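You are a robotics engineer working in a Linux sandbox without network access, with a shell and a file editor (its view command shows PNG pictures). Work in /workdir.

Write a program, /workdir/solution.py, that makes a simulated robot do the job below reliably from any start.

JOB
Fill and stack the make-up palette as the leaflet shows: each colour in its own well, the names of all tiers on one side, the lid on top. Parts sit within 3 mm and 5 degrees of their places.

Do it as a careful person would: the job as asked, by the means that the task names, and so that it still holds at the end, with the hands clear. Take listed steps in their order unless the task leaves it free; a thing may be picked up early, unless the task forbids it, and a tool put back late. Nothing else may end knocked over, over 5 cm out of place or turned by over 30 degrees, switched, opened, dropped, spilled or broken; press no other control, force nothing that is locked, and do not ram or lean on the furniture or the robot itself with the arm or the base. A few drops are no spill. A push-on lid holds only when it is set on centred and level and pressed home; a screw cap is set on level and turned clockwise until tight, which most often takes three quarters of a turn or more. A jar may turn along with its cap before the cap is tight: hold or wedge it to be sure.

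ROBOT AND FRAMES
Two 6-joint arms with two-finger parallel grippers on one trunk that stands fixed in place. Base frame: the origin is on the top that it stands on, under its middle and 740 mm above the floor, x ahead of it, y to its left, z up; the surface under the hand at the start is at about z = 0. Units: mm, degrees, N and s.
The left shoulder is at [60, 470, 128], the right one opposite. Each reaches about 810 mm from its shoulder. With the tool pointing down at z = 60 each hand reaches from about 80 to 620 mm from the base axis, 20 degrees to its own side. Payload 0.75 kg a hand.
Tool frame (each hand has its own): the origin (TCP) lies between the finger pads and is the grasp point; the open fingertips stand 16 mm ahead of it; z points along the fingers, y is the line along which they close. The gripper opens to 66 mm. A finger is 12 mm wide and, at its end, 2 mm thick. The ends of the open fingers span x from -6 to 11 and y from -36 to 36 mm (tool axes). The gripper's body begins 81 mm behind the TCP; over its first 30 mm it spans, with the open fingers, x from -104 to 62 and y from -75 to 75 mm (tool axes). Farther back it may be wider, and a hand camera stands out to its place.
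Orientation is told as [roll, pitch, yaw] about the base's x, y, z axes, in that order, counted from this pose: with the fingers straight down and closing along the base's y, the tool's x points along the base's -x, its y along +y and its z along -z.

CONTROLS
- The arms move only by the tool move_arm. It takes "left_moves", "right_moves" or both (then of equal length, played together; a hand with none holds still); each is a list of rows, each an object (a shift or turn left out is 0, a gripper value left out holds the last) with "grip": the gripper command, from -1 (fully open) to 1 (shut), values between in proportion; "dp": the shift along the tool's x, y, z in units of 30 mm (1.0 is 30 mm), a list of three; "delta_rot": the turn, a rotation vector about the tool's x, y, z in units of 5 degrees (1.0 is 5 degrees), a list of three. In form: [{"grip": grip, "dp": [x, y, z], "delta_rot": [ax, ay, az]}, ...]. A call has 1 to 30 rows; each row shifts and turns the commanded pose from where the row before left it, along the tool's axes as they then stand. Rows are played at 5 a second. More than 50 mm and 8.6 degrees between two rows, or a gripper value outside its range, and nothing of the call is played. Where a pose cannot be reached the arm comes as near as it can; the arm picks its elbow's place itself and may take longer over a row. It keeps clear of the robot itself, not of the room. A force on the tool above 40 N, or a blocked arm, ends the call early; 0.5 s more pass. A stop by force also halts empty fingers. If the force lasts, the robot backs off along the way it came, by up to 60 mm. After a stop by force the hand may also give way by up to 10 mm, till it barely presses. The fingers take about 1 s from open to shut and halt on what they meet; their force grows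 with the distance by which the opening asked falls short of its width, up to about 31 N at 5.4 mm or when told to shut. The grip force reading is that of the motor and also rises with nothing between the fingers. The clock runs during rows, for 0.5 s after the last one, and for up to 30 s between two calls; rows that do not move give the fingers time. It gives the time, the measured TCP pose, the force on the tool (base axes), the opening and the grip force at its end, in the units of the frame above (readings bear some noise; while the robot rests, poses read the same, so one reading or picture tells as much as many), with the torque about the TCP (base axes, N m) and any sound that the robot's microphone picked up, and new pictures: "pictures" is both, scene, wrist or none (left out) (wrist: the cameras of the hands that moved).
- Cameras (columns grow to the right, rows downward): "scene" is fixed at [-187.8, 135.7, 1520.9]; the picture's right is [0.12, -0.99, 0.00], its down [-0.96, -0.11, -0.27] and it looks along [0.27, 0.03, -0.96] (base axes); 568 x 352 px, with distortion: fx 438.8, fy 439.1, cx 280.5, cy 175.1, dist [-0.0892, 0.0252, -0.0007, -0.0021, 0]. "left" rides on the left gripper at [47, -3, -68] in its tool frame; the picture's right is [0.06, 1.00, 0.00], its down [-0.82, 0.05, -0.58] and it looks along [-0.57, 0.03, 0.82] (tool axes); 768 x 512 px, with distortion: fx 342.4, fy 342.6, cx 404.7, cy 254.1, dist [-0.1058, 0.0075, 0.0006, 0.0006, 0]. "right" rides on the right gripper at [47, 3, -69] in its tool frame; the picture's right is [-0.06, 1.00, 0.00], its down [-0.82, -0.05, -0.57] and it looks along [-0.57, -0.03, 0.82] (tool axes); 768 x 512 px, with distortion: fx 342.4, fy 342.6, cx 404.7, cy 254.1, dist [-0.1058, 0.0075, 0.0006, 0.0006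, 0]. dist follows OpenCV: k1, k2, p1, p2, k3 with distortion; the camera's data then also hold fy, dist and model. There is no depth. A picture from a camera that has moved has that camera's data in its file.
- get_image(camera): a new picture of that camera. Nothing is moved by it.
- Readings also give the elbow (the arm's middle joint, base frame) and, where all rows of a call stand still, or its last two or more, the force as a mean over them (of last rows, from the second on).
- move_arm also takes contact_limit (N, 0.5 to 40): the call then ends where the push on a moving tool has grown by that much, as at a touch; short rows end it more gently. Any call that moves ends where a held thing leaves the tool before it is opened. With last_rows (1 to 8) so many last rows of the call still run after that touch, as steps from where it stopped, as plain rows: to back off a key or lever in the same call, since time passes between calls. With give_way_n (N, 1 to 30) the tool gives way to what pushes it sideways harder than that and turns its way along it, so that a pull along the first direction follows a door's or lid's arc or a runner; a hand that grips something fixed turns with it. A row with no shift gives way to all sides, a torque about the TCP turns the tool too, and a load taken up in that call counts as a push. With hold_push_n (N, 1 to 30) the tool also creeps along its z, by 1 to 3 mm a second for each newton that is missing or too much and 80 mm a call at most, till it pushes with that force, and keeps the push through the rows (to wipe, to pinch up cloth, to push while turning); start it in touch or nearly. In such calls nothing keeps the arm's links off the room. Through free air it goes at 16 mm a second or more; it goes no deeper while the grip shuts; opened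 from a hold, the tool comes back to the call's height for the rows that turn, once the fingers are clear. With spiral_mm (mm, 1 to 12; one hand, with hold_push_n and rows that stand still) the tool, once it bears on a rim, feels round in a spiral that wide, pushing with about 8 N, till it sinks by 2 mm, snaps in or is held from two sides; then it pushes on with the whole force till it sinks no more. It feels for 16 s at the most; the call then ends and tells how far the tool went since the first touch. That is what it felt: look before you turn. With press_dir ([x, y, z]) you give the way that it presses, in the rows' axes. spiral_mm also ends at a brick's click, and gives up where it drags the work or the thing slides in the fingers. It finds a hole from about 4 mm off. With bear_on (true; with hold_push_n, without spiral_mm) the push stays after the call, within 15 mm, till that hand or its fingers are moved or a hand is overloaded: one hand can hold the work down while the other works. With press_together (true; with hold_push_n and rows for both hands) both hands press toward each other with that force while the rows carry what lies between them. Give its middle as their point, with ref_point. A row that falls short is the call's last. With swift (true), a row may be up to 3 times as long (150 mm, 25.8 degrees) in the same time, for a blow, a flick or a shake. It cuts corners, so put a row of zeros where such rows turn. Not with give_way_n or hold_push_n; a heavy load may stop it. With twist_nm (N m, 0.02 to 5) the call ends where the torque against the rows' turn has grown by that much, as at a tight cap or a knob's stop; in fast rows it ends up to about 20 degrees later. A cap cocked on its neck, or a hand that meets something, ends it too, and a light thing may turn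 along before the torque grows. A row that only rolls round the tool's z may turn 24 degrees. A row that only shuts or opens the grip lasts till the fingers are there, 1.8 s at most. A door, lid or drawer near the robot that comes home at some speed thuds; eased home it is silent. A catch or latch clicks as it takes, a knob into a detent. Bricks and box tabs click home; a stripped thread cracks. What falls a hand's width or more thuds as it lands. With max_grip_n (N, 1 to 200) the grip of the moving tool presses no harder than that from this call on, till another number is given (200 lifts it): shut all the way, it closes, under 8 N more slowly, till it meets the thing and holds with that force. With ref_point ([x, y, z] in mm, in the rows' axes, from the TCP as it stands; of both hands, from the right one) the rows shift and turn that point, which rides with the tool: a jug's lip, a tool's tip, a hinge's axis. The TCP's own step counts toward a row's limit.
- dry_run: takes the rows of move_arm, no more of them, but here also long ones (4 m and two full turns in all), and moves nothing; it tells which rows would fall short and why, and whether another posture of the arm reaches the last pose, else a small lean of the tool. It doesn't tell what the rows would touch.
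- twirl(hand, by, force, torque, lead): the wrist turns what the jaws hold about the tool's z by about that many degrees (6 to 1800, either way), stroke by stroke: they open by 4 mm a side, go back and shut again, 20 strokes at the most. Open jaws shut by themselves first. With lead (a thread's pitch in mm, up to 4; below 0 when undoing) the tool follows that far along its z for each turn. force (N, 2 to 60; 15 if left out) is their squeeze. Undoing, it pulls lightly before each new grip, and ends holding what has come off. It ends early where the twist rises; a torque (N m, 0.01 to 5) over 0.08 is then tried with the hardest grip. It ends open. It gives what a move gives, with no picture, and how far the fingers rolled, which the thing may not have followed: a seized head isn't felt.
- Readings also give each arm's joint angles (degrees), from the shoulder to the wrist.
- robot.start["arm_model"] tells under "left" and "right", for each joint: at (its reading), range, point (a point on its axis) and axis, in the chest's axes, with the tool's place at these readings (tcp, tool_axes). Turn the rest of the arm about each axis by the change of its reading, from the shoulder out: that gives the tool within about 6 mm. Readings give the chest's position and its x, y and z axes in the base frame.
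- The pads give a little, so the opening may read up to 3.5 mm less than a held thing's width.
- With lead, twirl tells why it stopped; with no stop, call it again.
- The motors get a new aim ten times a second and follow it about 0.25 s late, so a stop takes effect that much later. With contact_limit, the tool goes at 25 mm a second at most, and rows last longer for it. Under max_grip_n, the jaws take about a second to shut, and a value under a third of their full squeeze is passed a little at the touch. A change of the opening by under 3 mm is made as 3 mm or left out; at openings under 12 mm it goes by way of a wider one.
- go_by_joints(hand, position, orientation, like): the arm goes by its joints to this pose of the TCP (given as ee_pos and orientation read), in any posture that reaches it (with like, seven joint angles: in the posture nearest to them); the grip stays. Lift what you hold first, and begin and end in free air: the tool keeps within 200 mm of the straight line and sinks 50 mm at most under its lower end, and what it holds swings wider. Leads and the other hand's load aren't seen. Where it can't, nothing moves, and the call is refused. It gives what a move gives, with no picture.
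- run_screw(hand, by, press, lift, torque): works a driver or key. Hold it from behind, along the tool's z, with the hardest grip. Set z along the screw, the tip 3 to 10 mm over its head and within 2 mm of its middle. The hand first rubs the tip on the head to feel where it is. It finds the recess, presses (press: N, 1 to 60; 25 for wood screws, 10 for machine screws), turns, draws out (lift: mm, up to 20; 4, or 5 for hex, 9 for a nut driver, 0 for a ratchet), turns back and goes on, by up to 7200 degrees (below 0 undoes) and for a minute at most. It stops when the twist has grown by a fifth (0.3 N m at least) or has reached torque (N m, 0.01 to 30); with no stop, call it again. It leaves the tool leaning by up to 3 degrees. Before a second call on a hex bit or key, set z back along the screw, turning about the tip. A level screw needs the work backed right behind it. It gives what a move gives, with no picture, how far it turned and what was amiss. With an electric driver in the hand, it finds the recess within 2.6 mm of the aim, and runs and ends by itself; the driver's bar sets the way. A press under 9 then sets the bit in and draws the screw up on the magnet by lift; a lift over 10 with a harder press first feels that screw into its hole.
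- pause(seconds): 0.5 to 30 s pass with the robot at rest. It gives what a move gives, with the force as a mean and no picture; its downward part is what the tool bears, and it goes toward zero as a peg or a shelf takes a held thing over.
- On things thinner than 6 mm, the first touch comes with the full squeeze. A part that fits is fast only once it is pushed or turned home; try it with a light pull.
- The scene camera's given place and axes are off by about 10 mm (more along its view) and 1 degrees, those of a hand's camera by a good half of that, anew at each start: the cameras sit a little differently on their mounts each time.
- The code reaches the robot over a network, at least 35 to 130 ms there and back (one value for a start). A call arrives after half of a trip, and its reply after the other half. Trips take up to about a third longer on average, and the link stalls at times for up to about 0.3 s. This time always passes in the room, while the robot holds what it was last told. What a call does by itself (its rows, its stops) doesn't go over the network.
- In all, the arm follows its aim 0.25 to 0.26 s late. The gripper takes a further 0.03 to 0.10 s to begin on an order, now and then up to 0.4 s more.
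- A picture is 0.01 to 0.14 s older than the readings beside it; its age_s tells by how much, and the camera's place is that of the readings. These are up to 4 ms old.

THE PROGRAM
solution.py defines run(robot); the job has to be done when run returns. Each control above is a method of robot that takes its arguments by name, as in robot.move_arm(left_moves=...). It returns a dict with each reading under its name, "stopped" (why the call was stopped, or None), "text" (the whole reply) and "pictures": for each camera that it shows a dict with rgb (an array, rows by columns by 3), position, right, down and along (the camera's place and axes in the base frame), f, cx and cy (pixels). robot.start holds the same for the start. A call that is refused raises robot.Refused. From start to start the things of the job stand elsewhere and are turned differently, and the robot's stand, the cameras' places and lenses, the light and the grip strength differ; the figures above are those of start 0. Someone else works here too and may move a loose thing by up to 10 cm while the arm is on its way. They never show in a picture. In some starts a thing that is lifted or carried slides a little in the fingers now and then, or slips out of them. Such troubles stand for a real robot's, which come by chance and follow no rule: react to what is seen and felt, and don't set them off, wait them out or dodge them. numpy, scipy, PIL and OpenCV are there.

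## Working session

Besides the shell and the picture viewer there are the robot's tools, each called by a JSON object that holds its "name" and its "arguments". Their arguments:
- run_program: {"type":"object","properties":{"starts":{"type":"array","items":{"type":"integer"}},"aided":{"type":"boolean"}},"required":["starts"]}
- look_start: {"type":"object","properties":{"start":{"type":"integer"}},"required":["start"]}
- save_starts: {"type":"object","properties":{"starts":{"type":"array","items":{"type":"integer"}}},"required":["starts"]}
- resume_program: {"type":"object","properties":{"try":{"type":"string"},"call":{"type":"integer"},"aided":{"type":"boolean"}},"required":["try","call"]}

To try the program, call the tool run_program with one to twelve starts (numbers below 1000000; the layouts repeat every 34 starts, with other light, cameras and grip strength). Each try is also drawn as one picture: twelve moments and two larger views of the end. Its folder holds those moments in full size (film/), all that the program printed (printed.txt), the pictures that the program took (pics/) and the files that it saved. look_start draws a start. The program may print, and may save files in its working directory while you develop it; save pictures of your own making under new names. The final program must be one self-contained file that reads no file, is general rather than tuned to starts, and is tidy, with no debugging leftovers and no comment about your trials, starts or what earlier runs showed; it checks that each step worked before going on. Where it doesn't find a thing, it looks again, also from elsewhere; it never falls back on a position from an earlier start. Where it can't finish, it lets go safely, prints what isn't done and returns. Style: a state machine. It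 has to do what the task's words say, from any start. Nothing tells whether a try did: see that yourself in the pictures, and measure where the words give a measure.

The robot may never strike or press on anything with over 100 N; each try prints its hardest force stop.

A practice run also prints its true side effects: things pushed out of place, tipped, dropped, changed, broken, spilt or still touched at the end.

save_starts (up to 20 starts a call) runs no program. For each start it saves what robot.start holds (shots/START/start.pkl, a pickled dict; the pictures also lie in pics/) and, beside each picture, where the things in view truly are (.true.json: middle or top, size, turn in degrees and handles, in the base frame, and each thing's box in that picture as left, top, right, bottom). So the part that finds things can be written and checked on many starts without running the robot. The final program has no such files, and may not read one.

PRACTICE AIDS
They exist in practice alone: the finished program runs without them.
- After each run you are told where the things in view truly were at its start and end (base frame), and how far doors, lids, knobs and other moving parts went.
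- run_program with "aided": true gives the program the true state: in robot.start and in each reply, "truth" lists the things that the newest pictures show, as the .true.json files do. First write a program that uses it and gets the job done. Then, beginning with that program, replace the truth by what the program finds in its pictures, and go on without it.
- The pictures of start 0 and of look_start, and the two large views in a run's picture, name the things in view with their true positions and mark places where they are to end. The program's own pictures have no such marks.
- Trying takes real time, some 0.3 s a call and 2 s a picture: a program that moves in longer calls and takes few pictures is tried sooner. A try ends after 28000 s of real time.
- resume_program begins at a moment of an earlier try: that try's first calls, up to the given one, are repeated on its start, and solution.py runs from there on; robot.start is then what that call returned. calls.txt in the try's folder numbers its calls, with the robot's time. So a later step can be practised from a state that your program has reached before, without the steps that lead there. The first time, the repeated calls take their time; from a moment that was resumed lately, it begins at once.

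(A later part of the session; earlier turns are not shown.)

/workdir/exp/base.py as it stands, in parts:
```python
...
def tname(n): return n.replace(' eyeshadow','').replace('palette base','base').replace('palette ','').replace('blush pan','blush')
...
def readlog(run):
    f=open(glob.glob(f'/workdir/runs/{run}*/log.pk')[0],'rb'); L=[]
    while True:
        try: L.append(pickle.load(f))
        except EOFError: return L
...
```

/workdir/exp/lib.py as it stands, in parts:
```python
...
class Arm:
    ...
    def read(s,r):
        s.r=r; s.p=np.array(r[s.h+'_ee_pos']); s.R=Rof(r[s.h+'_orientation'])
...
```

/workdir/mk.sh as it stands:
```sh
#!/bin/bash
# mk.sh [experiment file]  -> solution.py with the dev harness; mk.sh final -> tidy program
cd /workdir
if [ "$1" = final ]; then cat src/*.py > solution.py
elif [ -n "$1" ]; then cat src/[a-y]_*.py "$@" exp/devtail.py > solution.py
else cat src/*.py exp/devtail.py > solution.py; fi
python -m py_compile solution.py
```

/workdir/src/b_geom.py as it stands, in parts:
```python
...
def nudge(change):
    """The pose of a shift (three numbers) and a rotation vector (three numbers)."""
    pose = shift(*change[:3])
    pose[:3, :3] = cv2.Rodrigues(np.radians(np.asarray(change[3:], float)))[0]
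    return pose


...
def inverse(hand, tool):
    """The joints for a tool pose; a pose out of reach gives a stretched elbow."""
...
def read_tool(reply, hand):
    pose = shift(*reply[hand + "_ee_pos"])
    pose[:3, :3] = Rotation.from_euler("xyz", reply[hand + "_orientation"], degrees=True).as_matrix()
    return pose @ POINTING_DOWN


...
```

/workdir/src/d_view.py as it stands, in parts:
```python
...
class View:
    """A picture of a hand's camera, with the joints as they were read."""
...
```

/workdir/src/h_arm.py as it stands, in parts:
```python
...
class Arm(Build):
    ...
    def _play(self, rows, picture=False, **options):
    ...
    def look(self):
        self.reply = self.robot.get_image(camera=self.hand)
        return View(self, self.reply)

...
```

```bash
cd /workdir; cat src/f_calib.py src/g_slab.py
```

```text
# ------------------------------------------------------------------------------------- calibration

class Build:
    """How an arm truly stands: the errors of its joint readings, its camera's mount and its foot."""

    SPREAD = np.array([1.0, 0.5, 0.5, 2.5, 2.5, 2.5,  5.0, 5.0, 6.0, 0.5, 0.5, 0.5,  4.0, 4.0, 1.5, 0.4, 0.4])

    def __init__(self, hand, start):
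        self.hand = hand
        self.drawn_mount = inv(read_tool(start, hand)) @ read_camera(start["pictures"][hand])
        self.drawn_mount[:3, 3] = 47.0, -3.0 * SIDE[hand], -68.0
        self.adopt(np.zeros(len(self.SPREAD)))

    def adopt(self, errors):
        self.errors = np.array(errors)
        self.mount = self.mount_with(errors[6:12])
        self.foot = shift(*shoulder(self.hand)) @ nudge([*errors[12:], 0]) @ shift(*-shoulder(self.hand))

    def mount_with(self, change):
        return shift(*change[:3]) @ self.drawn_mount @ nudge([0, 0, 0, *change[3:]])

    def true_pose(self, joints):
        return self.foot @ forward(self.hand, joints + self.errors[:6])

    def joints_for(self, tool):
        return inverse(self.hand, inv(self.foot) @ tool) - self.errors[:6]


class FingerOutline:
    """The edges of the fingers in a picture; they tell how the camera sits on the hand."""

    def __init__(self, view):
        points, tangents = [], []
        for side, edge in zip((-1, 1), view.finger_edges()):
            shares = np.linspace(0.3, 0.93, 10), np.linspace(0.2, 0.8, 6), np.linspace(0.07, 0.9, 10)
            for a, b, share in zip(edge, edge[1:], shares):
                points.append(a + share[:, None] * (b - a))
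                tangents.append(np.tile(side * (b - a) / length(b - a), (len(share), 1)))
        self.view, self.points = view, np.vstack(points)
        _, self.normals = image_normals(view, carry(view.tool, self.points), np.vstack(tangents) @ view.tool[:3, :3].T)
        self.change = self._search()
        for reach in (6, 3, 3):
            pixels = self._pixels(self.change)
            offsets, gradients, _ = edge_profiles(view, pixels, self.normals, reach)
            strength, places = peaks_of(offsets, gradients.mean(2))
            self.found = strength.max(1) > 0.4
            self.edges = pixels + places[np.arange(len(pixels)), strength.argmax(1)][:, None] * self.normals
            self.change = solve(lambda x: self.misfit(x) / 0.4, self.change, Build.SPREAD[6:12], width=2)
        self.quality = np.exp(-self.misfit(self.change) ** 2).sum() / len(self.points)

    def _pixels(self, change):
        return self.view.pixels(carry(inv(self.view.arm.mount_with(change)), self.points))

    def _search(self):
        bright = cv2.GaussianBlur(np.log(self.view.rgb.max(2) + 10), (0, 0), 1.5)
        shifts = np.array(list(itertools.product(np.arange(-16, 16.1), np.arange(-14, 14.1), np.arange(-21, 21.1, 1.5))))
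        pixels = self.view.pixels(carry(inv(self.view.arm.drawn_mount), self.points[::2] - shifts[:, None]))
        step = sample(bright, pixels + 3 * self.normals[::2]) - sample(bright, pixels - 3 * self.normals[::2])
        return np.r_[shifts[np.minimum(step, 0.5).sum(1).argmax()], 0, 0, 0]

    def misfit(self, change):
        return ((self._pixels(change) - self.edges) * self.normals).sum(1)[self.found]


def pans_in(view):
    """The pans that lie on the table in a picture, each with its pose fitted to its edges."""
    pans = []
    for name, pose, _ in small_parts(view):
        shape = PALETTE[name][0]
        around = view.project(carry(pose, ring(shape.size[0] / 2 + 12, shape.size[1] / 2 + 12, 20, 0)[0]))
        if is_wood(sample(view.tint, around[view.shows(around)])).sum() >= 0.3 * len(around):
            pose, share = fit_face([view], shape, pose, (3, 3, 0.01, 3, 3, 5))
            if share > 0.75:
                pans.append((name, pose))
    return pans


def calibrate(arms, fingers, views):
    """Fits both arms' errors so that all pictures agree on where the pans lie; gives the misfit in pixels."""
    sightings = [(k, name, carry(pose, [0, 0, ROUND.size[2]])) for k, view in enumerate(views) for name, pose in pans_in(view)]
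    names = sorted({name for _, name, _ in sightings})
    places = []
    for name in names:
        points = np.array([point for _, other, point in sightings if other == name])
        places.append(points[np.minimum(length(points - points[:, None]), 40).sum(1).argmin()])
    in_view = [k for k, _, _ in sightings]
    of_pan = [names.index(name) for _, name, _ in sightings]
    pixels = np.array([views[k].project(point) for k, _, point in sightings])
    size = len(Build.SPREAD)

    def misfit(x):
        for k, arm in enumerate(arms):
            arm.adopt(x[k * size:(k + 1) * size])
        cameras = inv(np.array([view.arm.true_pose(view.joints) @ view.arm.mount for view in views]))[in_view]
        points = (np.array(places) + x[2 * size:].reshape(-1, 2) @ np.eye(3)[:2])[of_pan]
        return views[0].pixels(np.einsum("nij,nj->ni", cameras[:, :3, :3], points) + cameras[:, :3, 3]) - pixels

    def residuals(x):
        pans = misfit(x).ravel() / 0.5
        return np.concatenate([pans, *(outline.misfit(arm.errors[6:12]) for arm, outline in zip(arms, fingers))])

    x = np.concatenate([arm.errors for arm in arms] + [np.zeros(2 * len(names))])
    for width in (40, 12, 4, 2):
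        x = solve(residuals, x, np.r_[Build.SPREAD, Build.SPREAD, [100] * 2 * len(names)], rounds=3, width=width)
    errors = length(misfit(x))
    for view in views:
        view.update()
    return {arm.hand: errors[[views[k].arm is arm for k in in_view]] for arm in arms}


# ------------------------------------------------------------------------------- tiers and the lid

class Map:
    """What several pictures show on a level plane, cell by cell."""

    CELL = 3.0

    def __init__(self, views, z, low=(-90.0, -640.0), high=(780.0, 780.0)):
        self.low = np.array(low)
        xs, ys = (np.arange(a, b, self.CELL) for a, b in zip(low, high))
        points = np.stack(np.broadcast_arrays(xs[None], ys[:, None], z), -1)
        self.layers = []
        for view in views:
            slant = (view.camera[2, 3] - z) / length(points - view.camera[:3, 3])
            near = slant > 0.45
            pixels = view.project(points[near])
            shown = view.shows(pixels)
            near[near] = shown
            self.layers.append((near, slant[near] ** 2, sample(view.tint, pixels[shown])))
        self.shape = points.shape[:2]

    def votes(self, test):
        """From -1 where no picture passes the test to 1 where all do; 0 where none shows the cell."""
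        votes, weights = np.zeros(self.shape, np.float32), np.full(self.shape, 0.02, np.float32)
        for cells, weight, tint in self.layers:
            votes[cells] += np.where(test(tint), weight, -weight)
            weights[cells] += weight
        return votes / weights

    def match(self, layers, reach, step):
        """The best (score, x, y, yaw) for pairs of votes and boxes (half length, half width, weight)."""
        u, v = np.meshgrid(*[np.arange(-reach, reach + 1, self.CELL)] * 2)
        best = (-np.inf,)
        for yaw in np.arange(0, 180, step):
            along, across = np.abs(np.einsum("ij,jkl->ikl", rot(2, -yaw)[:2, :2], [u, v]))
            score = 0
            for votes, (inner, outer, weight) in layers:
                kernel = np.float32((along < outer[0]) & (across < outer[1]) & ~((along < inner[0]) & (across < inner[1])))
                score = score + cv2.filter2D(votes, -1, kernel * weight / kernel.sum(), borderType=cv2.BORDER_CONSTANT)
            _, top, _, cell = cv2.minMaxLoc(score)
            best = max(best, (top, *(self.low + self.CELL * np.array(cell)), yaw))
        return best


def find_slab(chart, name):
    """Where a tier or the lid fits the map best: (score, x, y, yaw)."""
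    own = chart.votes(lambda tint: (colour_gap(tint, PALETTE[name][1]) < 1.3) & ~is_wood(tint))
    rim = (103, 30), (112, 39)
    return chart.match([(own, ((0, 0), (99, 26), 0.5)), (own, (*rim, -0.25)), (chart.votes(is_wood), (*rim, 0.25))], 120, 3.0)


def slab_edges(shape, eye, filled):
    """The edges of a tier or the lid that can be seen from eye: points and outward normals."""
    def seen(edge, least=-9.0, most=9.0):
        points, normals = edge
        lean = ((eye - points) * normals).sum(1) / (eye[2] - points[:, 2])
        return [array[(least < lean) & (lean < most)] for array in edge]

    (a, b), top = np.array(shape.face) / 2, shape.size[2]
    ledge = ring(shape.size[0] / 2, shape.size[1] / 2, 3.0, SHOULDER - 0.3)
    edges = [seen(ledge, least=-0.85 if shape.wells else -9.0),
             seen(ring(shape.size[0] / 2, shape.size[1] / 2, 3.0, 0.3, step=6.0), least=0.15)]
    if shape.wells:
        edges += [seen(ring(a, b, 2.0, SHOULDER), least=0.3), seen(ring(a, b, 2.0, top - CHAMFER), least=-1.0),
                  ring(a - CHAMFER, b - CHAMFER, 2.0, top, step=6.0)]
    for centre in set(shape.wells) - set(filled):
        edges += [seen(ring(*shape.well, top - CHAMFER, centre), most=1.0),
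                  seen(ring(*shape.well, SHOULDER - 0.2, centre), most=-0.3),
                  ring(*np.array(shape.well) + CHAMFER, top, centre, step=6.0)]
    return [np.vstack(arrays) for arrays in zip(*edges)]


def covered(view, pixels, shape, pose):
    """Which pixels a part covers."""
    a, b, height = np.array(shape.size) / [2, 2, 1] + [1, 1, 0.5]
    rim = ring(a, b, b if shape is ROUND else 1.0, 0)[0]
    hull = cv2.convexHull(np.int32(view.project(carry(pose, np.vstack([rim, rim + [0, 0, height]])))))
    return sample(cv2.fillConvexPoly(np.zeros_like(view.free), hull, 1), pixels) > 0


def fit_slab(views, shape, pose, reach=5.0, spread=(0.01, 0.01, 0.01), filled=(), screens=()):
    """Fits a tier or the lid to the edges in pictures.

    spread is the doubt in its height and its two tilts, filled are the wells in use, and screens
    are (shape, pose) of parts in front. Gives the pose, the share of edges found and the doubt left."""
    prior = np.array([reach, reach, spread[0], spread[1], spread[2], reach / 1.5])
    change = np.zeros(6)
    for window in (reach, 1.0):
        slopes, profiles = [], []
        now = pose @ nudge(change)
        for view in views:
            points, outward = slab_edges(shape, carry(inv(now), view.camera[:3, 3]), filled)
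            pixels, normals = image_normals(view, carry(now, points), np.cross([0, 0, 1], outward) @ now[:3, :3].T)
            use = view.shows(pixels)
            for screen in screens:
                use &= ~covered(view, pixels, *screen)
            slopes.append(np.transpose([((view.project(carry(now @ nudge(d), points)) - pixels) * normals).sum(1)[use] * 10
                                        for d in np.eye(6) / 10]))
            offsets, gradients, shown = edge_profiles(view, pixels[use], normals[use], np.ceil(window * 6))
            profiles.append(np.sqrt(np.minimum(length(gradients), 2.0) * shown + 0.03))
        slopes, profiles = np.vstack(slopes), np.vstack(profiles).astype(np.float32)
        if len(slopes) < 30:
            return pose, 0.0, np.full(6, np.inf)
        few = slice(None, None, len(slopes) // 400 + 1)
        step = best_step(slopes[few], offsets, profiles[few], window)
        strength, places = peaks_of(offsets, profiles)
        weight = np.maximum(strength - 0.35, 0)
        for blur in (1.5, 1.0, 0.8, 0.7, 0.7, 0.7):
            gaps = places - (slopes @ step)[:, None]
            pull = weight * np.exp(-0.5 * (gaps / blur) ** 2)
            trust = pull.sum(1) / (pull.sum(1) + 0.15)
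            gap = (pull * gaps).sum(1) / (pull.sum(1) + 1e-9)
            information = (slopes.T * trust) @ slopes / 4 + np.diag(prior ** -2.0)
            step += np.linalg.solve(information, slopes.T @ (trust * gap) / 4 - (change + step) / prior ** 2)
        change += step
    return pose @ nudge(change), trust.mean(), np.sqrt(np.diag(np.linalg.inv(information)))


def best_step(slopes, offsets, profiles, window):
    """The level shift and turn, within a window, that lays the edges on the strongest gradients."""
    grid = np.linspace(-window, window, 2 * int(np.ceil(window / 0.5)) + 1)
    steps = np.array([(x, y, 0, 0, 0, turn * 0.7) for x in grid for y in grid for turn in grid])
    smooth = cv2.GaussianBlur(profiles, (7, 1), 1.2)
    places = np.clip(np.rint((steps @ slopes.T - offsets[0]) * 2), 0, len(offsets) - 1).astype(int)
    return steps[smooth[np.arange(len(slopes)), places].sum(1).argmax()]
```

```bash
cd /workdir; cat exp/devtail.py exp/base.py exp/xs.py exp/xc.py exp/x2.py
```

```text
# ===== development harness =====
import pickle as _pickle, sys as _sys, time as _time, traceback as _tb
class _Rec:
    def __init__(s,robot):
        s._r=robot; s.start=robot.start; s.Refused=robot.Refused; s.f=open('log.pk','wb'); s.n=0; s.put('start',{},robot.start)
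    def put(s,name,k,r):
        d=dict(r); s.last=r
        if d.get('pictures'): d['pictures']={c:dict(p,rgb=cv2.imencode('.png',p['rgb'])[1]) for c,p in d['pictures'].items()}
        _pickle.dump((name,k,d),s.f); s.f.flush()
    def __getattr__(s,name):
        def call(**k):
            try: r=getattr(s._r,name)(**k)
            except s.Refused as e: s.put(name,k,{'refused':str(e)}); s.n+=1; print('  REFUSED',name,e); raise
            s.n+=1; s.put(name,k,r)
            if r.get('stopped'): print('  STOPPED',s.n,r['stopped'])
            return r
        return call
def _tname(n): return n.replace(' eyeshadow','').replace('palette base','base').replace('palette ','').replace('blush pan','blush')
def _truth(r): return {_tname(t['name']):t for t in r.get('truth',[])}
_run=run
def run(robot):
    np.set_printoptions(precision=2,suppress=True,linewidth=200)
    old=_sys.stdout; _sys.stdout=open('out.txt','w',buffering=1); t0=_time.time(); rec=_Rec(robot); globals()['REC']=rec
    try: _run(rec)
    except Exception: _tb.print_exc(file=_sys.stdout); print(_tb.format_exc()[-600:],file=old)
    _sys.stdout=old; print('calls',rec.n,'real',round(_time.time()-t0)); print(open('out.txt').read()[-250:])
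import sys,time,glob; sys.path.insert(0,'/workdir')
from common import load,truth,pickle,montage,bgr,json
for f in sorted(glob.glob('/workdir/src/[a-y]_*.py')): exec(compile(open(f).read(),f,'exec'))
np.set_printoptions(precision=2,suppress=True,linewidth=200)
def tname(n): return n.replace(' eyeshadow','').replace('palette base','base').replace('palette ','').replace('blush pan','blush')
def tpose(t): return level(t['centre'][0],t['centre'][1],t['foot_top_z'][0],t['yaw'])
class FakeArm:
    def __init__(s,h,start):
        s.hand=h; s.offsets=np.zeros(6); s.mount=inv(read_tool(start,h))@read_camera(start['pictures'][h]); s.mount[:3,3]=47,-3*SIDE[h],-68
import __main__
for _n in ("View","Build"): setattr(__main__,_n,globals()[_n])
def show(v,g=0.8): return (255*(np.ascontiguousarray(v.rgb[...,::-1])/255.)**g).astype(np.uint8)
def calviews(k):
    V=pickle.load(open(f'/workdir/v/cal{k}.pkl','rb'))
    for v in V: v.rgb=v.rgb.astype(np.float32); v.tint=v.tint.astype(np.float32); v.update()
    return V
def readlog(run):
    f=open(glob.glob(f'/workdir/runs/{run}*/log.pk')[0],'rb'); L=[]
    while True:
        try: L.append(pickle.load(f))
        except EOFError: return L
def unpack(r):
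    r=dict(r)
    if r.get('pictures'): r['pictures']={c:dict(p,rgb=cv2.imdecode(p['rgb'],1)) for c,p in r['pictures'].items()}
    return r
SURVEY=[(5,330,250,0,10,0),(35,330,250,-70,-15,0),(35,400,200,60,0,15),(0,420,230,120,-15,0),(-20,450,200,-130,10,-12),(-30,470,180,0,-15,0),(-45,480,200,-80,15,0),(-50,480,150,70,0,15),(-70,400,200,-10,15,10),(-60,300,230,-50,0,-15),(-40,330,260,150,15,0),(-25,330,130,-20,20,-10),(-40,420,110,-150,0,0),(-55,500,110,100,-10,0)]
def survey_pose(hand,heading,radius,z,spin,pitch,roll):
    s=SIDE[hand]; p=carry(shift(*shoulder(hand)[:2])@rot(2,s*heading),[radius,0,z]); return tool_pose(p,s*(heading+spin),pitch,s*roll)
def setup(robot):
    arms={h:Arm(robot,h) for h in SIDE}; views=[]; fingers=[]
    for a in arms.values():
        a.anchor(); a.go(survey_pose(a.hand,10,260,260,0,0,0))
    for a in arms.values():
        V=[]
        for s in SURVEY:
            T=survey_pose(a.hand,*s); V.append(a.go(T,picture=True))
        a.go(survey_pose(a.hand,10,260,260,0,0,0))
        F=max((FingerOutline(v) for v in V[:3]),key=lambda f:f.quality); e=a.errors; e[6:12]=F.change; a.adopt(e); fingers.append(F)
        for v in V: v.update()
        views+=V
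    e=calibrate(list(arms.values()),fingers,views)
    for h,a in arms.items(): print(h,len(e[h]),np.percentile(e[h],[50,90,100]),a.errors)
    pans={}
    for v in views:
        for n,p in pans_in(v): pans.setdefault(n,[]).append(p)
    poses={n:min(P,key=lambda p:sum(min(length(p[:3,3]-q[:3,3]),10) for q in P)) for n,P in pans.items()}
    poses={n:level(*p[:2,3],0,yaw_of(p)) for n,p in poses.items()}
    chart=Map(views,20)
    for n in ('base','pink tier','teal tier','white tier','lid'):
        sc,x,y,yaw=find_slab(chart,n); T=level(x,y,0,yaw); W=sorted(views,key=lambda v:length(v.camera[:3,3]-T[:3,3]))[:8]
        poses[n],q,d=fit_slab(W,PALETTE[n][0],T); print(n,sc,q,poses[n][:2,3],yaw_of(poses[n]))
    print({n:len(P) for n,P in pans.items()})
    return arms,poses,views
CAL={2:{'left':[1.38,0.02,0.4,-5.57,-0.75,-2.12,-2.72,8.47,7.67,-0.05,0.06,0.08,2.01,1.44,1.62,-0.23,-0.15],'right':[0.74,0.14,-0.33,-3.19,0.9,-0.12,5.68,-2.36,-13.96,-0.18,-0.18,0.17,-1.95,-1.23,-0.6,-0.27,-0.12]}}
def quick(robot,k=2,off=(1,-4)):
    arms={h:Arm(robot,h) for h in SIDE}
    for h,a in arms.items(): a.adopt(np.array(CAL[k][h])); a.anchor(); a.go(survey_pose(h,10,260,260,0,0,0))
    def true(n):
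        t=TRUTH[n]; return level(t['centre'][0]+off[0],t['centre'][1]+off[1],t['foot_top_z'][0],t['yaw'])
    TRUTH.update(_truth(robot.start))
    return arms,true
TRUTH={}
def tr(a,*names):
    TRUTH.update(_truth(a.reply)); return [(n,TRUTH[n]['centre'],TRUTH[n]['yaw'],TRUTH[n]['tilt'],TRUTH[n]['foot_top_z']) for n in names]
def six(T): return np.r_[T[:3,3],turn_of(T)]
def best_yaw(a,P,G,yaws): return max((P@rot(2,y)@G for y in yaws),key=lambda T:-abs(a.joints_for(T)[5]))
def up(T,dz): return shift(z=dz)@T
def pick(a,name,P,yaw,tipz=5.0):
    sh=PALETTE[name][0]; G=tool_pose([0,0,tipz+TIP],yaw)@shift(-3.5); at=lambda P:shift(*P[:2,3],z0)@G; z0=P[2,3]
    v1=a.go(up(at(P),55),picture=True,opening=sh.size[1]+18)
    P,q=fit_face([v1],sh,P,(3,3,.01,3,3,5),reach=4); P=level(*P[:2,3],z0,yaw_of(P))
    a.go(up(at(P),12)); n0=REC.n; ok=a.settle(at(P),aside=0.8,above=0.7,askew=2); v2=a.look()
    P2,q2=fit_face([v1,v2],sh,P,(2,2,1,.01,.01,3)); print(' pick q',q,q2,'iters',REC.n-n0,'miss',*a.miss(at(P)),'2view',P2[:3,3]-P[:3,3],'grow',fit_face.grow)
    v3=a.grip(0,force=12,picture=True); P3,q3=fit_face([v3],sh,P2,(2,2,.01,.01,.01,3),reach=3); H=inv(v3.tool)@P3
    print(' closed',a.opening,a.reply[a.hand+'_grasp_force'],'q',q3,'moved',six(inv(v3.tool)@P3)[:3]-six(inv(v3.tool)@P2)[:3],'H',H[:3,3],'grow',fit_face.grow,'call',REC.n)
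    a.go(up(a.tool,50)); return H
def place(a,name,H,T,tname,well,yaw,off,filled=()):
    sh=PALETTE[name][0]; ts=PALETTE[tname][0]
    def target(T):
        seat=T@shift(well,0,SHOULDER); R=tool_pose([0,0,0],yaw); return shift(*(seat[:3,3]+carry(R,[*off,0])-carry(R,H[:3,3])))@R
    a.go(up(target(T),50),up(target(T),16))
    for hover in (10,6):
        a.settle(up(target(T),hover),aside=1 if hover>6 else .4,above=1,askew=1.5); v=a.look()
        T,q,d=fit_slab([v],ts,T,reach=4,spread=(.7,.01,.01),screens=[(sh,v.tool@H)],filled=filled)
        Pn,qq=fit_face([v],sh,v.tool@H,(1,1,.01,3,3,3)); print(' hover',hover,'T',T[:3,3],yaw_of(T).round(2),q.round(2),d[:3],'held',six(inv(v.tool@H)@Pn),qq,'grow',round(fit_face.grow,2),'call',REC.n)
    n0=REC.n; a.settle(up(target(T),5.5),aside=.3,askew=1.5); print(' settle',REC.n-n0,a.miss(target(T))[0]); zs=[]
    for i in range(8):
        m,_=a.miss(target(T)); a.steer([*m[:2]*0.7,-2]); zs.append(a.miss(target(T))[0])
        if zs[-1][2]>-0.7 or (len(zs)>2 and zs[-1][2]-zs[-3][2]<0.6): break
    print(' down',*zs,'F',a.reply[a.hand+'_contact_force'])
    v=a.look(); Pn,qq=fit_face([v],sh,v.tool@H,(1,1,.01,3,3,3)); print(' held',six(inv(v.tool@H)@Pn),tr(a,name))
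    a.grip(sh.size[1]+8); v=a.go(up(a.tool,35),picture=True); T2,q,d=fit_slab([v],ts,T,reach=3,spread=(.7,.01,.01),filled=(well,*filled),screens=[(sh,T@shift(well,0,SHOULDER))])
    Pn,qq=fit_face([v],sh,T2@shift(well,0,SHOULDER),(2,2,.01,5,5,3),reach=3)
    print(' RESULT off',off,tr(a,name),'tier moved',six(inv(T)@T2)[[0,1,5]],'seen',six(inv(T2@shift(well,0,SHOULDER))@Pn),qq,'call',REC.n)
    return T2,Pn
def run(robot):
    arms,true=quick(robot); a=arms['left']; a.go(tool_pose([300,200,200],0),picture=True); tr(a)
    T=true('teal tier'); name='cream pan'; P=true(name)
    for k,off in enumerate([(0,0),(1,0),(-1,0),(0,1),(1.7,0),(-1.7,0),(0,1.7),(2.5,0),(0,2.5)]):
        print('trial',off); H=pick(a,name,P,0); T,P=place(a,name,H,T,'teal tier',EYES.wells[(k*2)%5],0,off)
        P=level(*P[:2,3],TRUTH[name]['centre'][2]-5.5,0)
```

```bash
cd /workdir; python - <<'E'
import re
s=open('src/h_arm.py').read()
s=s.replace('''        self.reply = self.robot.get_image(camera=self.hand)
        return View(self, self.reply)''','''        return self._play([{}], picture=True)''')
open('src/h_arm.py','w').write(s)
E
./mk.sh exp/xs.py exp/xc.py exp/x2.py; ls runs
```

```text
002_start1
004_start0
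005_start0
006_start1
006_start4
007_start1
008_start1
009_start2
010_start2
```

{"name": "run_program", "arguments": {"starts": [2], "aided": true}}

```text
start 2: the program ran to its end; ended at 327 s after 334 calls; force stops 0; side effects: none; picture: runs/011_start2/film.png
truly, at the start (base frame, mm): palette base middle [353.0, 26.0, 11.0], turned 88.0 degrees; pink blush pan middle [520.0, 47.0, 5.0], turned -70.0 degrees; beige blush pan middle [497.0, 189.0, 5.0], turned -72.0 degrees; orange blush pan middle [517.0, 378.0, 5.0], turned 25.0 degrees; pink palette tier middle [202.0, 276.0, 11.0], turned -25.0 degrees; cream eyeshadow pan middle [279.0, 116.0, 6.0], turned 38.0 degrees; yellow eyeshadow pan middle [613.0, -223.0, 6.0], turned -86.0 degrees; orange eyeshadow pan middle [422.0, 258.0, 6.0], turned 84.0 degrees; red eyeshadow pan middle [196.0, -17.0, 6.0], turned 63.0 degrees; brown eyeshadow pan middle [424.0, 210.0, 6.0], turned 170.0 degrees; teal palette tier middle [355.0, 310.0, 11.0], turned -90.0 degrees; silver eyeshadow pan middle [505.0, -136.0, 6.0], turned 39.0 degrees; green eyeshadow pan middle [430.0, -14.0, 6.0], turned 38.0 degrees; blue eyeshadow pan middle [477.0, 122.0, 6.0], turned 6.0 degrees; purple eyeshadow pan middle [481.0, 274.0, 6.0], turned -33.0 degrees; black eyeshadow pan middle [489.0, -48.0, 6.0], turned 62.0 degrees
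truly, at the end (base frame, mm): palette base middle [353.0, 26.0, 11.0], turned 88.0 degrees; pink blush pan middle [520.0, 47.0, 5.0], turned -70.0 degrees; beige blush pan middle [497.0, 189.0, 5.0], turned -72.0 degrees; orange blush pan middle [517.0, 378.0, 5.0], turned 25.0 degrees; pink palette tier middle [198.0, 277.0, 11.0], turned -25.0 degrees; cream eyeshadow pan middle [328.0, 373.0, 22.0], turned 33.0 degrees; yellow eyeshadow pan middle [613.0, -223.0, 6.0], turned -86.0 degrees; orange eyeshadow pan middle [422.0, 258.0, 6.0], turned 84.0 degrees; red eyeshadow pan middle [196.0, -17.0, 6.0], turned 63.0 degrees; brown eyeshadow pan middle [424.0, 210.0, 6.0], turned 170.0 degrees; teal palette tier middle [328.0, 335.0, 11.0], turned -90.0 degrees; silver eyeshadow pan middle [505.0, -136.0, 6.0], turned 39.0 degrees; green eyeshadow pan middle [430.0, -14.0, 6.0], turned 38.0 degrees; blue eyeshadow pan middle [477.0, 122.0, 6.0], turned 6.0 degrees; purple eyeshadow pan middle [481.0, 274.0, 6.0], turned -33.0 degrees; black eyeshadow pan middle [489.0, -48.0, 6.0], turned 62.0 degrees
calls 334 real 323
.   0.82 0.66 0.  ] [('cream pan', [330.0, 375.0, 22.0], 34.0, 1, [16.0, 27.0])]
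 RESULT off (0, 2.5) [('cream pan', [328.0, 373.0, 22.0], 33.0, 0, [16.0, 27.0])] tier moved [ 0.61 -0.03 -0.02] seen [-0.6  -0.49  0.   -0.59  0.09  0.  ] 1.0 call 334
```

```bash
cd /workdir; cat runs/011_start2/out.txt | cut -c1-260
```

```text
trial (0, 0)
 pick q 1.0 1.0 iters 11 miss [ 0.95 -0.69  1.68] [-0.81 -0.44  0.23] 2view [-0.15  0.1   0.55] grow -0.017938254319272224
 closed 25.8 10.2 q 0.7222222222222222 moved [-0.07  0.73  0.01] H [ 2.48 -0.04 18.89] grow -0.0013764153167475889 call 19
 hover 10 T [356.57 305.24   0.12] -90.37 0.67 [0.14 0.1  0.17] held [-0.01  0.01  0.    0.13  0.06  0.  ] 0.7222222222222222 grow 0.01 call 24
 hover 6 T [356.53 305.34   0.11] -90.49 0.64 [0.14 0.1  0.17] held [-0.    0.    0.    0.09  0.03  0.  ] 0.7222222222222222 grow 0.01 call 33
 settle 10 [-0.04 -0.45 -4.91]
 down [-0.14 -0.47 -4.81] [-0.35 -0.56 -4.  ] [-0.88 -0.34 -3.82] [ 0.35  0.57 -2.13] [-0.39  0.97 -1.84] [-0.79  1.11 -1.64] F [0.1, -0.6, 10.3]
 held [-0.02  0.02  0.    0.19  0.09  0.  ] [('cream pan', [357.0, 382.0, 24.0], 38.0, 2, [18.0, 30.0])]
 RESULT off (0, 0) [('cream pan', [356.0, 386.0, 22.0], 36.0, 0, [16.0, 27.0])] tier moved [-3.35  0.71 -0.21] seen [ 0.36 -0.54  0.   -0.58  0.36  0.  ] 1.0 call 52
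trial (1, 0)
 pick q 1.0 1.0 iters 3 miss [ 0.2   0.2  -0.16] [-0.16 -0.22 -0.25] 2view [-0.3   0.02  1.1 ] grow -0.15313336954137988
 closed 25.8 10.6 q 0.7222222222222222 moved [-0.06 -0.63 -0.  ] H [ 3.71  0.14 20.29] grow -0.11106298431343614 call 58
 hover 10 T [354.56 309.15   0.06] -89.14 0.66 [0.09 0.06 0.12] held [-0.08  0.03  0.    0.34  0.44  0.  ] 0.7222222222222222 grow -0.09 call 63
 hover 6 T [354.58 309.07   0.14] -89.14 0.67 [0.09 0.06 0.11] held [-0.09  0.04  0.    0.4   0.53 -0.  ] 0.7222222222222222 grow -0.08 call 66
 settle 0 [ 0.01 -0.12 -6.02]
 down [ 0.3   0.21 -4.13] [-0.23  0.44 -2.04] [ 0.36  0.29 -0.64] F [1.6, -0.6, 3.6]
 held [-0.1   0.04  0.    0.43  0.63 -0.  ] [('cream pan', [352.0, 313.0, 22.0], 35.0, 0, [16.0, 27.0])]
 RESULT off (1, 0) [('cream pan', [352.0, 312.0, 22.0], 33.0, 0, [16.0, 27.0])] tier moved [ 2.02 -1.28  0.02] seen [-0.61 -0.63  0.   -0.7   0.33 -0.  ] 1.0 call 72
trial (-1, 0)
 pick q 1.0 1.0 iters 3 miss [0.2  0.14 0.09] [-0.13 -0.17 -0.18] 2view [ 0.06  0.05 -0.01] grow 0.004557849215775583
 closed 25.8 9.8 q 0.7222222222222222 moved [-0.32 -0.63 -0.  ] H [ 2.75  0.02 21.23] grow 0.028383379971899252 call 78
 hover 10 T [349.11 309.2    0.14] -88.91 0.66 [0.11 0.08 0.15] held [-0.12  0.02  0.    0.07  0.81 -0.  ] 0.7222222222222222 grow 0.12 call 82
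 hover 6 T [348.23 310.11  -0.14] -89.47 0.67 [0.11 0.09 0.15] held [-0.14 -0.01  0.   -0.02  1.1  -0.  ] 0.7222222222222222 grow 0.09 call 93
 settle 9 [ 0.22 -0.16 -6.23]
 down [-0.84  0.28 -6.54] [-2.03  1.46 -5.96] [-0.55  0.54 -4.18] [-0.09 -0.02 -2.79] [-0.82  0.53 -2.79] [-0.27  0.06 -1.01] [ 0.19 -0.19 -0.02] F [2.3, -2.1, 5.6]
 held [-0.01 -0.    0.    0.05  0.49 -0.  ] [('cream pan', [349.0, 242.0, 22.0], 34.0, 2, [16.0, 28.0])]
 RESULT off (-1, 0) [('cream pan', [349.0, 245.0, 22.0], 34.0, 0, [16.0, 27.0])] tier moved [-3.44  0.64  0.36] seen [-0.14 -0.5   0.   -0.43  0.25 -0.  ] 1.0 call 112
trial (0, 1)
 pick q 1.0 1.0 iters 3 miss [-0.33  0.16 -0.12] [-0.33 -0.11 -0.31] 2view [0.05 0.16 0.04] grow 0.0018951868757289805
 closed 25.8 11.1 q 0.7222222222222222 moved [-0.06 -0.92 -0.  ] H [ 3.73 -0.   21.  ] grow 0.0064252181187994025 call 118
 hover 10 T [346.83 315.79   0.04] -90.84 0.64 [0.1  0.07 0.13] held [-0.12  0.02  0.    0.11  0.79 -0.  ] 0.7222222222222222 grow 0.07 call 122
 hover 6 T [347.16 315.32   0.29] -90.85 0.68 [0.1  0.07 0.13] held [-0.12  0.01  0.    0.07  0.76 -0.  ] 0.7222222222222222 grow 0.07 call 133
 settle 10 [-0.25  0.68 -5.28]
 down [ 0.58 -0.2  -4.96] [ 0.34  0.01 -3.88] [-0.53  0.53 -3.03] [-0.05  0.26 -1.04] [-0.27 -0.3   0.56] F [-0.3, -0.3, 8.0]
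 held [-0.05  0.06  0.    0.28  0.34  0.  ] [('cream pan', [346.0, 357.0, 22.0], 34.0, 0, [16.0, 27.0])]
 RESULT off (0, 1) [('cream pan', [345.0, 355.0, 22.0], 31.0, 0, [16.0, 27.0])] tier moved [ 1.46 -0.86  0.14] seen [-0.59 -0.49  0.   -0.34  0.21 -0.  ] 1.0 call 151
trial (1.7, 0)
 pick q 1.0 1.0 iters 3 miss [ 0.36  0.15 -0.18] [-0.05 -0.06 -0.19] 2view [-0.2   0.05  0.82] grow -0.12189895592407343
 closed 25.8 10.7 q 0.7222222222222222 moved [-0.11 -0.01 -0.  ] H [ 3.18  0.09 20.37] grow -0.114414033197286 call 157
 hover 10 T [342.47 316.16   0.02] -89.7 0.68 [0.09 0.07 0.12] held [-0.09 -0.02  0.   -0.13  0.6   0.  ] 0.7222222222222222 grow -0.06 call 161
 hover 6 T [342.31 316.48   0.07] -89.73 0.7 [0.09 0.07 0.11] held [-0.09 -0.01  0.   -0.05  0.77 -0.  ] 0.7222222222222222 grow -0.08 call 172
 settle 10 [-1.19  0.96 -7.09]
 down [-1.24  0.22 -6.  ] [-0.78 -0.13 -5.02] [-1.12 -0.01 -4.22] [-0.43 -0.44 -3.03] [-0.7   0.19 -2.46] [-0.23  0.33 -1.38] [ 0.14  0.64 -0.38] F [0.0, 0.2, 8.8]
 held [-0.11  0.    0.    0.06  0.95 -0.  ] [('cream pan', [340.0, 284.0, 22.0], 31.0, 1, [16.0, 27.0])]
 RESULT off (1.7, 0) [('cream pan', [340.0, 286.0, 22.0], 31.0, 0, [16.0, 27.0])] tier moved [-2.63 -0.8  -0.21] seen [ 0.5  -0.69  0.   -0.55 -0.1  -0.  ] 1.0 call 192
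trial (-1.7, 0)
 pick q 1.0 1.0 iters 4 miss [ 0.26 -0.27  0.07] [-0.26 -0.09 -0.09] 2view [-0.04  0.03  0.46] grow -0.07860759023188045
 closed 25.8 11.5 q 0.7222222222222222 moved [-0.69  0.38 -0.  ] H [ 2.69  0.1  20.51] grow -0.07040377272045793 call 199
 hover 10 T [338.59 321.74   0.13] -90.58 0.64 [0.12 0.08 0.16] held [-0.13 -0.03  0.    0.01  0.8   0.  ] 0.7222222222222222 grow -0.01 call 212
 hover 6 T [338.5  321.71   0.02] -90.62 0.64 [0.12 0.09 0.17] held [-0.12 -0.03  0.    0.04  0.7  -0.  ] 0.6944444444444444 grow -0.02 call 223
 settle 10 [ 0.47  0.27 -4.89]
 down [ 0.64  0.37 -4.92] [ 0.23  0.23 -4.51] [-0.78  0.52 -3.02] [-1.14 -0.15 -1.65] [-1.24 -0.22 -0.85] [-1.45 -0.17 -0.35] F [0.4, -0.4, 17.1]
 held [ 0.15 -0.11  0.   -0.22 -0.34  0.  ] [('cream pan', [341.0, 399.0, 22.0], 34.0, 3, [16.0, 28.0])]
 RESULT off (-1.7, 0) [('cream pan', [339.0, 402.0, 22.0], 34.0, 0, [16.0, 27.0])] tier moved [-3.77  0.39 -0.6 ] seen [ 0.47 -0.28  0.   -0.15 -0.17  0.  ] 1.0 call 242
trial (0, 1.7)
 pick q 1.0 1.0 iters 3 miss [-0.42 -0.29 -0.32] [ 0.01 -0.03 -0.14] 2view [-0.15  0.01  0.74] grow -0.06894225432850386
 closed 25.8 10.3 q 0.7222222222222222 moved [0.04 0.14 0.  ] H [ 3.96  0.01 20.55] grow -0.07432247307955761 call 248
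 hover 10 T [336.3  326.65   0.22] -89.88 0.67 [0.08 0.06 0.11] held [-0.08  0.07  0.    0.01  0.5   0.  ] 0.7222222222222222 grow -0.04 call 253
 hover 6 T [336.16 326.5    0.45] -89.82 0.67 [0.09 0.06 0.11] held [-0.09  0.07  0.    0.01  0.53  0.  ] 0.7222222222222222 grow -0.04 call 256
 settle 0 [-0.03 -0.04 -6.27]
 down [-0.75  0.35 -4.37] [-0.8  0.3 -3.5] [ 0.48 -0.17 -0.71] [0.17 0.06 0.29] F [0.2, 0.3, 8.7]
 held [0.04 0.22 0.   1.14 0.51 0.  ] [('cream pan', [335.0, 333.0, 22.0], 34.0, 1, [16.0, 28.0])]
 RESULT off (0, 1.7) [('cream pan', [333.0, 331.0, 22.0], 33.0, 0, [16.0, 27.0])] tier moved [ 0.16 -1.9   0.03] seen [-0.66 -0.54  0.   -0.53  0.26 -0.  ] 1.0 call 263
trial (2.5, 0)
 pick q 1.0 1.0 iters 5 miss [ 0.65  0.05 -0.34] [-0.17 -0.21 -0.09] 2view [-0.09 -0.05  0.68] grow -0.08257539501454084
 closed 25.8 10.4 q 0.7222222222222222 moved [-0.76 -0.51 -0.  ] H [ 2.8   0.12 20.57] grow -0.08030425494238781 call 271
 hover 10 T [332.12 327.8    0.1 ] -89.62 0.69 [0.12 0.09 0.16] held [-0.1  -0.01  0.    0.31  0.62 -0.  ] 0.7222222222222222 grow -0.04 call 275
 hover 6 T [332.09 327.93   0.27] -89.55 0.68 [0.14 0.09 0.16] held [-0.14  0.04  0.    0.52  0.77 -0.  ] 0.6944444444444444 grow -0.03 call 281
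 settle 10 [-0.35  0.57 -5.83]
 down [-0.48  0.55 -5.94] [-1.44  1.56 -5.55] [-0.66  1.12 -4.06] [-0.41  0.55 -2.47] [ 0.26  0.01 -0.78] [ 0.35 -0.06  0.33] F [0.4, 0.6, 11.3]
 held [-0.22 -0.09  0.02  0.13  3.46 -0.  ] [('cream pan', [329.0, 259.0, 22.0], 34.0, 2, [16.0, 28.0])]
 RESULT off (2.5, 0) [('cream pan', [329.0, 262.0, 22.0], 34.0, 0, [16.0, 27.0])] tier moved [-2.98 -1.77 -0.5 ] seen [ 0.39 -0.82  0.   -0.52 -0.11 -0.  ] 1.0 call 300
trial (0, 2.5)
 pick q 1.0 1.0 iters 7 miss [ 0.54 -0.27 -0.26] [-0.11 -0.32 -0.25] 2view [-0.35 -0.14  1.11] grow -0.15662724287616728
 closed 25.8 10.8 q 0.7222222222222222 moved [-0.75 -0.78 -0.  ] H [ 3.08  0.19 20.1 ] grow -0.16862505128999294 call 310
 hover 10 T [328.73 331.55  -0.04] -90.34 0.65 [0.09 0.07 0.12] held [-0.11 -0.01  0.    0.33  0.68 -0.  ] 0.7222222222222222 grow -0.12 call 315
 hover 6 T [329.07 331.76   0.04] -90.38 0.65 [0.1  0.07 0.12] held [-0.13  0.02  0.    0.52  0.76 -0.  ] 0.6944444444444444 grow -0.12 call 326
 settle 1 [ 0.25 -0.02 -5.22]
 down [ 0.14 -0.13 -5.12] [-0.71  0.08 -3.65] [-0.8   0.04 -1.15] [-1.35  0.17 -0.67] F [-1.3, 0.9, 9.1]
 held [0.01 0.03 0.   0.82 0.66 0.  ] [('cream pan', [330.0, 375.0, 22.0], 34.0, 1, [16.0, 27.0])]
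 RESULT off (0, 2.5) [('cream pan', [328.0, 373.0, 22.0], 33.0, 0, [16.0, 27.0])] tier moved [ 0.61 -0.03 -0.02] seen [-0.6  -0.49  0.   -0.59  0.09  0.  ] 1.0 call 334
```

View /workdir/runs/011_start2/film.png

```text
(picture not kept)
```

```bash
cd /workdir/exp; cat > t14.py <<'E'
from base import *
L=readlog('011'); h='left'
aim=None
a,b=int(sys.argv[1]),int(sys.argv[2])
for i,(n,k,r) in enumerate(L):
    if n=='go_by_joints' and k['hand']==h: aim=read_tool({h+'_ee_pos':k['position'],h+'_orientation':k['orientation']},h)
    if n=='move_arm' and h+'_moves' in k:
        for row in k[h+'_moves']: aim=aim@nudge([*np.array(row.get('dp',[0,0,0]))*30,*np.array(row.get('delta_rot',[0,0,0]))*5])
        T=read_tool(r,h); q=inverse(h,T); qc=inverse(h,aim)
        t={tname(x['name']):x for x in r.get('truth',[])}
        if a<=i<=b: print(i,len(k[h+'_moves']),'aim',aim[:3,3].round(1),'at',T[:3,3].round(1),'q',q.round(2),'c-q',(qc-q).round(2),'F',r[h+'_contact_force'],t.get('teal tier',{}).get('centre','') if r.get('pictures') else '')
E
python t14.py 20 54
```

```text
20 1 aim [286.3 114.9  68.7] at [282.7 120.1  48. ] q [-59.95  20.92  96.99   5.51  66.18 -56.14] c-q [ 0.02 -2.19 -1.    0.11  0.62 -0.07] F [0.1, 0.4, -2.4] 
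21 9 aim [359.5 385.6  51.6] at [359.1 386.2  53.8] q [-18.71   1.52 123.84   5.78  55.48 -15.23] c-q [-0.05  0.19  0.27  0.01 -0.75 -0.15] F [0.9, -1.0, 2.8] 
22 1 aim [359.9 385.1  45.8] at [359.4 386.3  47. ] q [-18.6    2.41 124.29   5.73  54.2  -15.1 ] c-q [-0.2   0.07  0.18  0.06 -0.61 -0.33] F [0.9, -0.4, 2.8] 
23 1 aim [360.  384.4  44.8] at [359.7 385.6  44.6] q [-18.69   2.85 124.29   5.72  53.87 -15.31] c-q [-0.21 -0.2   0.2   0.07 -0.47 -0.22] F [0.1, 0.3, 1.9] 
24 1 aim [360.  384.4  44.8] at [359.5 385.5  44.3] q [-18.72   2.86 124.35   5.73  53.8  -15.35] c-q [-0.18 -0.21  0.15  0.06 -0.4  -0.18] F [-0.1, 0.4, 2.5] [355.0, 310.0, 11.0]
25 1 aim [360.8 383.7  43. ] at [359.5 385.3  42.3] q [-18.79   3.24 124.33   5.81  53.67 -15.48] c-q [-0.17 -0.21  0.1  -0.02 -0.59 -0.12] F [-1.9, 0.8, 2.2] 
26 1 aim [361.6 383.2  42.6] at [359.5 385.3  42.2] q [-18.79   3.25 124.34   5.81  53.65 -15.48] c-q [-0.21 -0.01 -0.08 -0.02 -0.6  -0.16] F [-0.6, 0.8, 2.5] 
27 1 aim [362.5 382.6  42.2] at [359.5 384.3  40.6] q [-18.95   3.56 124.32   5.79  53.47 -15.64] c-q [-0.09 -0.11 -0.24 -0.   -0.45 -0.03] F [-3.4, 1.6, 2.4] 
28 1 aim [363.3 382.8  42.9] at [360.5 383.7  40.4] q [-18.98   3.53 124.4    5.81  53.01 -15.73] c-q [ 0.03 -0.33 -0.17 -0.02 -0.37  0.18] F [-0.7, 1.7, 1.2] 
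29 1 aim [363.3 383.5  43.8] at [360.6 383.6  40.4] q [-18.99   3.55 124.37   5.81  53.02 -15.74] c-q [ 0.16 -0.49 -0.18 -0.02 -0.21  0.3 ] F [-2.0, 0.4, 0.8] 
30 1 aim [363.3 384.2  44.7] at [360.6 383.6  40.4] q [-18.99   3.55 124.37   5.81  53.02 -15.74] c-q [ 0.28 -0.64 -0.2  -0.02 -0.05  0.43] F [-0.8, -0.6, -0.5] 
31 1 aim [363.3 385.   45.6] at [361.1 384.7  40.4] q [-18.76   3.63 124.27   5.77  53.13 -15.57] c-q [ 0.17 -0.87 -0.11  0.01  0.01  0.39] F [-1.0, 1.0, -0.7] 
32 1 aim [362.8 384.9  46.5] at [360.6 384.9  40.5] q [-18.8    3.6  124.29   5.86  53.26 -15.66] c-q [ 0.17 -1.01 -0.11 -0.07  0.03  0.43] F [-0.6, 0.0, -2.2] 
33 1 aim [362.8 384.9  46.5] at [360.6 385.   40.6] q [-18.79   3.58 124.29   5.86  53.28 -15.64] c-q [ 0.15 -0.99 -0.11 -0.07  0.01  0.41] F [-0.3, -0.2, -1.1] [355.0, 310.0, 11.0]
34 1 aim [362.9 384.7  46.9] at [360.6 385.   40.6] q [-18.79   3.58 124.29   5.86  53.28 -15.64] c-q [ 0.11 -1.02 -0.17 -0.07  0.1   0.37] F [0.7, 0.1, -1.4] 
35 1 aim [362.9 384.4  47.3] at [360.6 385.1  40.7] q [-18.76   3.62 124.21   5.82  53.41 -15.58] c-q [ 0.04 -1.08 -0.16 -0.04  0.06  0.26] F [-0.8, 1.2, -2.3] 
36 1 aim [363.  384.1  47.6] at [359.9 385.3  40.8] q [-18.75   3.55 124.29   5.79  53.51 -15.54] c-q [-0.02 -1.03 -0.29 -0.    0.03  0.17] F [-1.4, -0.3, -1.9] 
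37 1 aim [363.6 383.5  47.8] at [360.  385.3  40.9] q [-18.75   3.54 124.28   5.8   53.5  -15.24] c-q [-0.07 -1.2  -0.1  -0.01 -0.44 -0.07] F [0.6, -0.3, -1.9] 
38 1 aim [364.1 383.   48. ] at [361.3 384.1  41. ] q [-18.81   3.54 124.24   5.68  53.12 -15.36] c-q [-0.06 -1.38  0.14  0.1  -0.54 -0.09] F [3.1, -1.6, -1.6] 
39 1 aim [363.5 383.4  48.1] at [361.3 384.1  41. ] q [-18.81   3.54 124.24   5.68  53.12 -15.36] c-q [-0.02 -1.5   0.27  0.1  -0.55 -0.05] F [3.2, -0.5, -0.8] 
40 1 aim [363.  383.9  48.2] at [360.9 384.2  40.6] q [-18.81   3.52 124.35   5.69  53.01 -15.38] c-q [ 0.03 -1.6   0.28  0.09 -0.46  0.02] F [4.2, -1.3, -1.1] 
41 1 aim [362.7 384.2  48.5] at [360.6 384.2  40.4] q [-18.83   3.5  124.44   5.7   52.95 -15.31] c-q [ 0.1  -1.67  0.24  0.09 -0.34 -0.01] F [5.4, -2.1, -0.6] 
42 1 aim [362.7 384.6  49. ] at [360.7 385.   40.5] q [-18.62   3.44 124.48   5.58  52.92 -15.03] c-q [-0.05 -1.69  0.18  0.2  -0.22 -0.23] F [4.4, -2.0, -2.4] 
43 1 aim [362.6 384.3  49.5] at [360.6 385.1  40.5] q [-18.6    3.48 124.43   5.55  53.03 -14.98] c-q [-0.13 -1.78  0.2   0.24 -0.24 -0.34] F [3.2, -1.4, -2.6] 
44 1 aim [362.6 383.9  47.4] at [360.7 385.1  40.4] q [-18.61   3.45 124.49   5.58  52.9  -15.02] c-q [-0.18 -1.5   0.28  0.2  -0.51 -0.36] F [4.7, -1.3, -0.9] 
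45 1 aim [362.5 383.5  45.4] at [360.9 385.1  39.6] q [-18.62   3.47 124.66   5.66  52.52 -15.11] c-q [-0.23 -1.27  0.28  0.13 -0.54 -0.33] F [5.3, -0.6, 0.5] 
46 1 aim [362.2 383.   43.4] at [361.4 384.8  39.4] q [-18.62   3.41 124.78   5.64  52.14 -15.12] c-q [-0.31 -0.98  0.33  0.15 -0.57 -0.4 ] F [2.6, 0.1, 0.4] 
47 1 aim [361.6 382.7  41.4] at [360.2 383.8  37.7] q [-18.88   3.44 125.15   5.7   51.66 -15.46] c-q [-0.13 -0.84  0.22  0.09 -0.53 -0.15] F [2.3, -0.1, 1.0] 
48 1 aim [361.8 383.   39.4] at [360.9 383.3  37.4] q [-18.9    3.43 125.24   5.69  51.27 -15.4 ] c-q [-0.02 -0.56  0.27  0.11 -0.54 -0.12] F [2.5, -0.8, 2.9] 
49 1 aim [361.5 383.6  37.4] at [361.3 383.1  37.2] q [-18.94   3.42 125.31   5.76  51.02 -15.5 ] c-q [ 0.12 -0.36  0.45  0.03 -0.72  0.09] F [0.1, -0.6, 10.3] 
50 1 aim [361.5 383.6  37.4] at [361.3 383.1  37.2] q [-18.94   3.42 125.31   5.76  51.02 -15.5 ] c-q [ 0.12 -0.36  0.45  0.03 -0.72  0.09] F [-0.1, -0.8, 11.4] [356.0, 309.0, 11.0]
51 2 aim [361.5 383.6  37.4] at [361.8 382.7  37.5] q [-18.89   3.3  125.4    5.61  50.72 -15.48] c-q [ 0.08 -0.24  0.36  0.18 -0.42  0.07] F [2.8, -0.8, 12.4] 
52 3 aim [362.1 384.   72.8] at [356.9 386.   60.6] q [-18.92   0.78 123.21   5.72  57.5  -15.44] c-q [ 0.   -1.61 -0.79 -0.11  0.32 -0.06] F [0.1, -0.1, -3.9] [356.0, 313.0, 11.0]
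53 3 aim [362.3 389.2  92.5] at [358.8 391.2  80.7] q [-18.08  -0.64 120.49   5.76  62.67 -14.57] c-q [-0.16 -1.65 -0.63  0.01  0.29 -0.26] F [0.3, 0.6, -3.3] [356.0, 313.0, 11.0]
54 2 aim [362.  387.8  49.2] at [361.8 388.9  50.9] q [-18.1    2.09 123.78   5.86  54.82 -14.82] c-q [-0.13  0.2   0.14 -0.07 -0.49 -0.04] F [1.0, -0.6, 1.4] 
```

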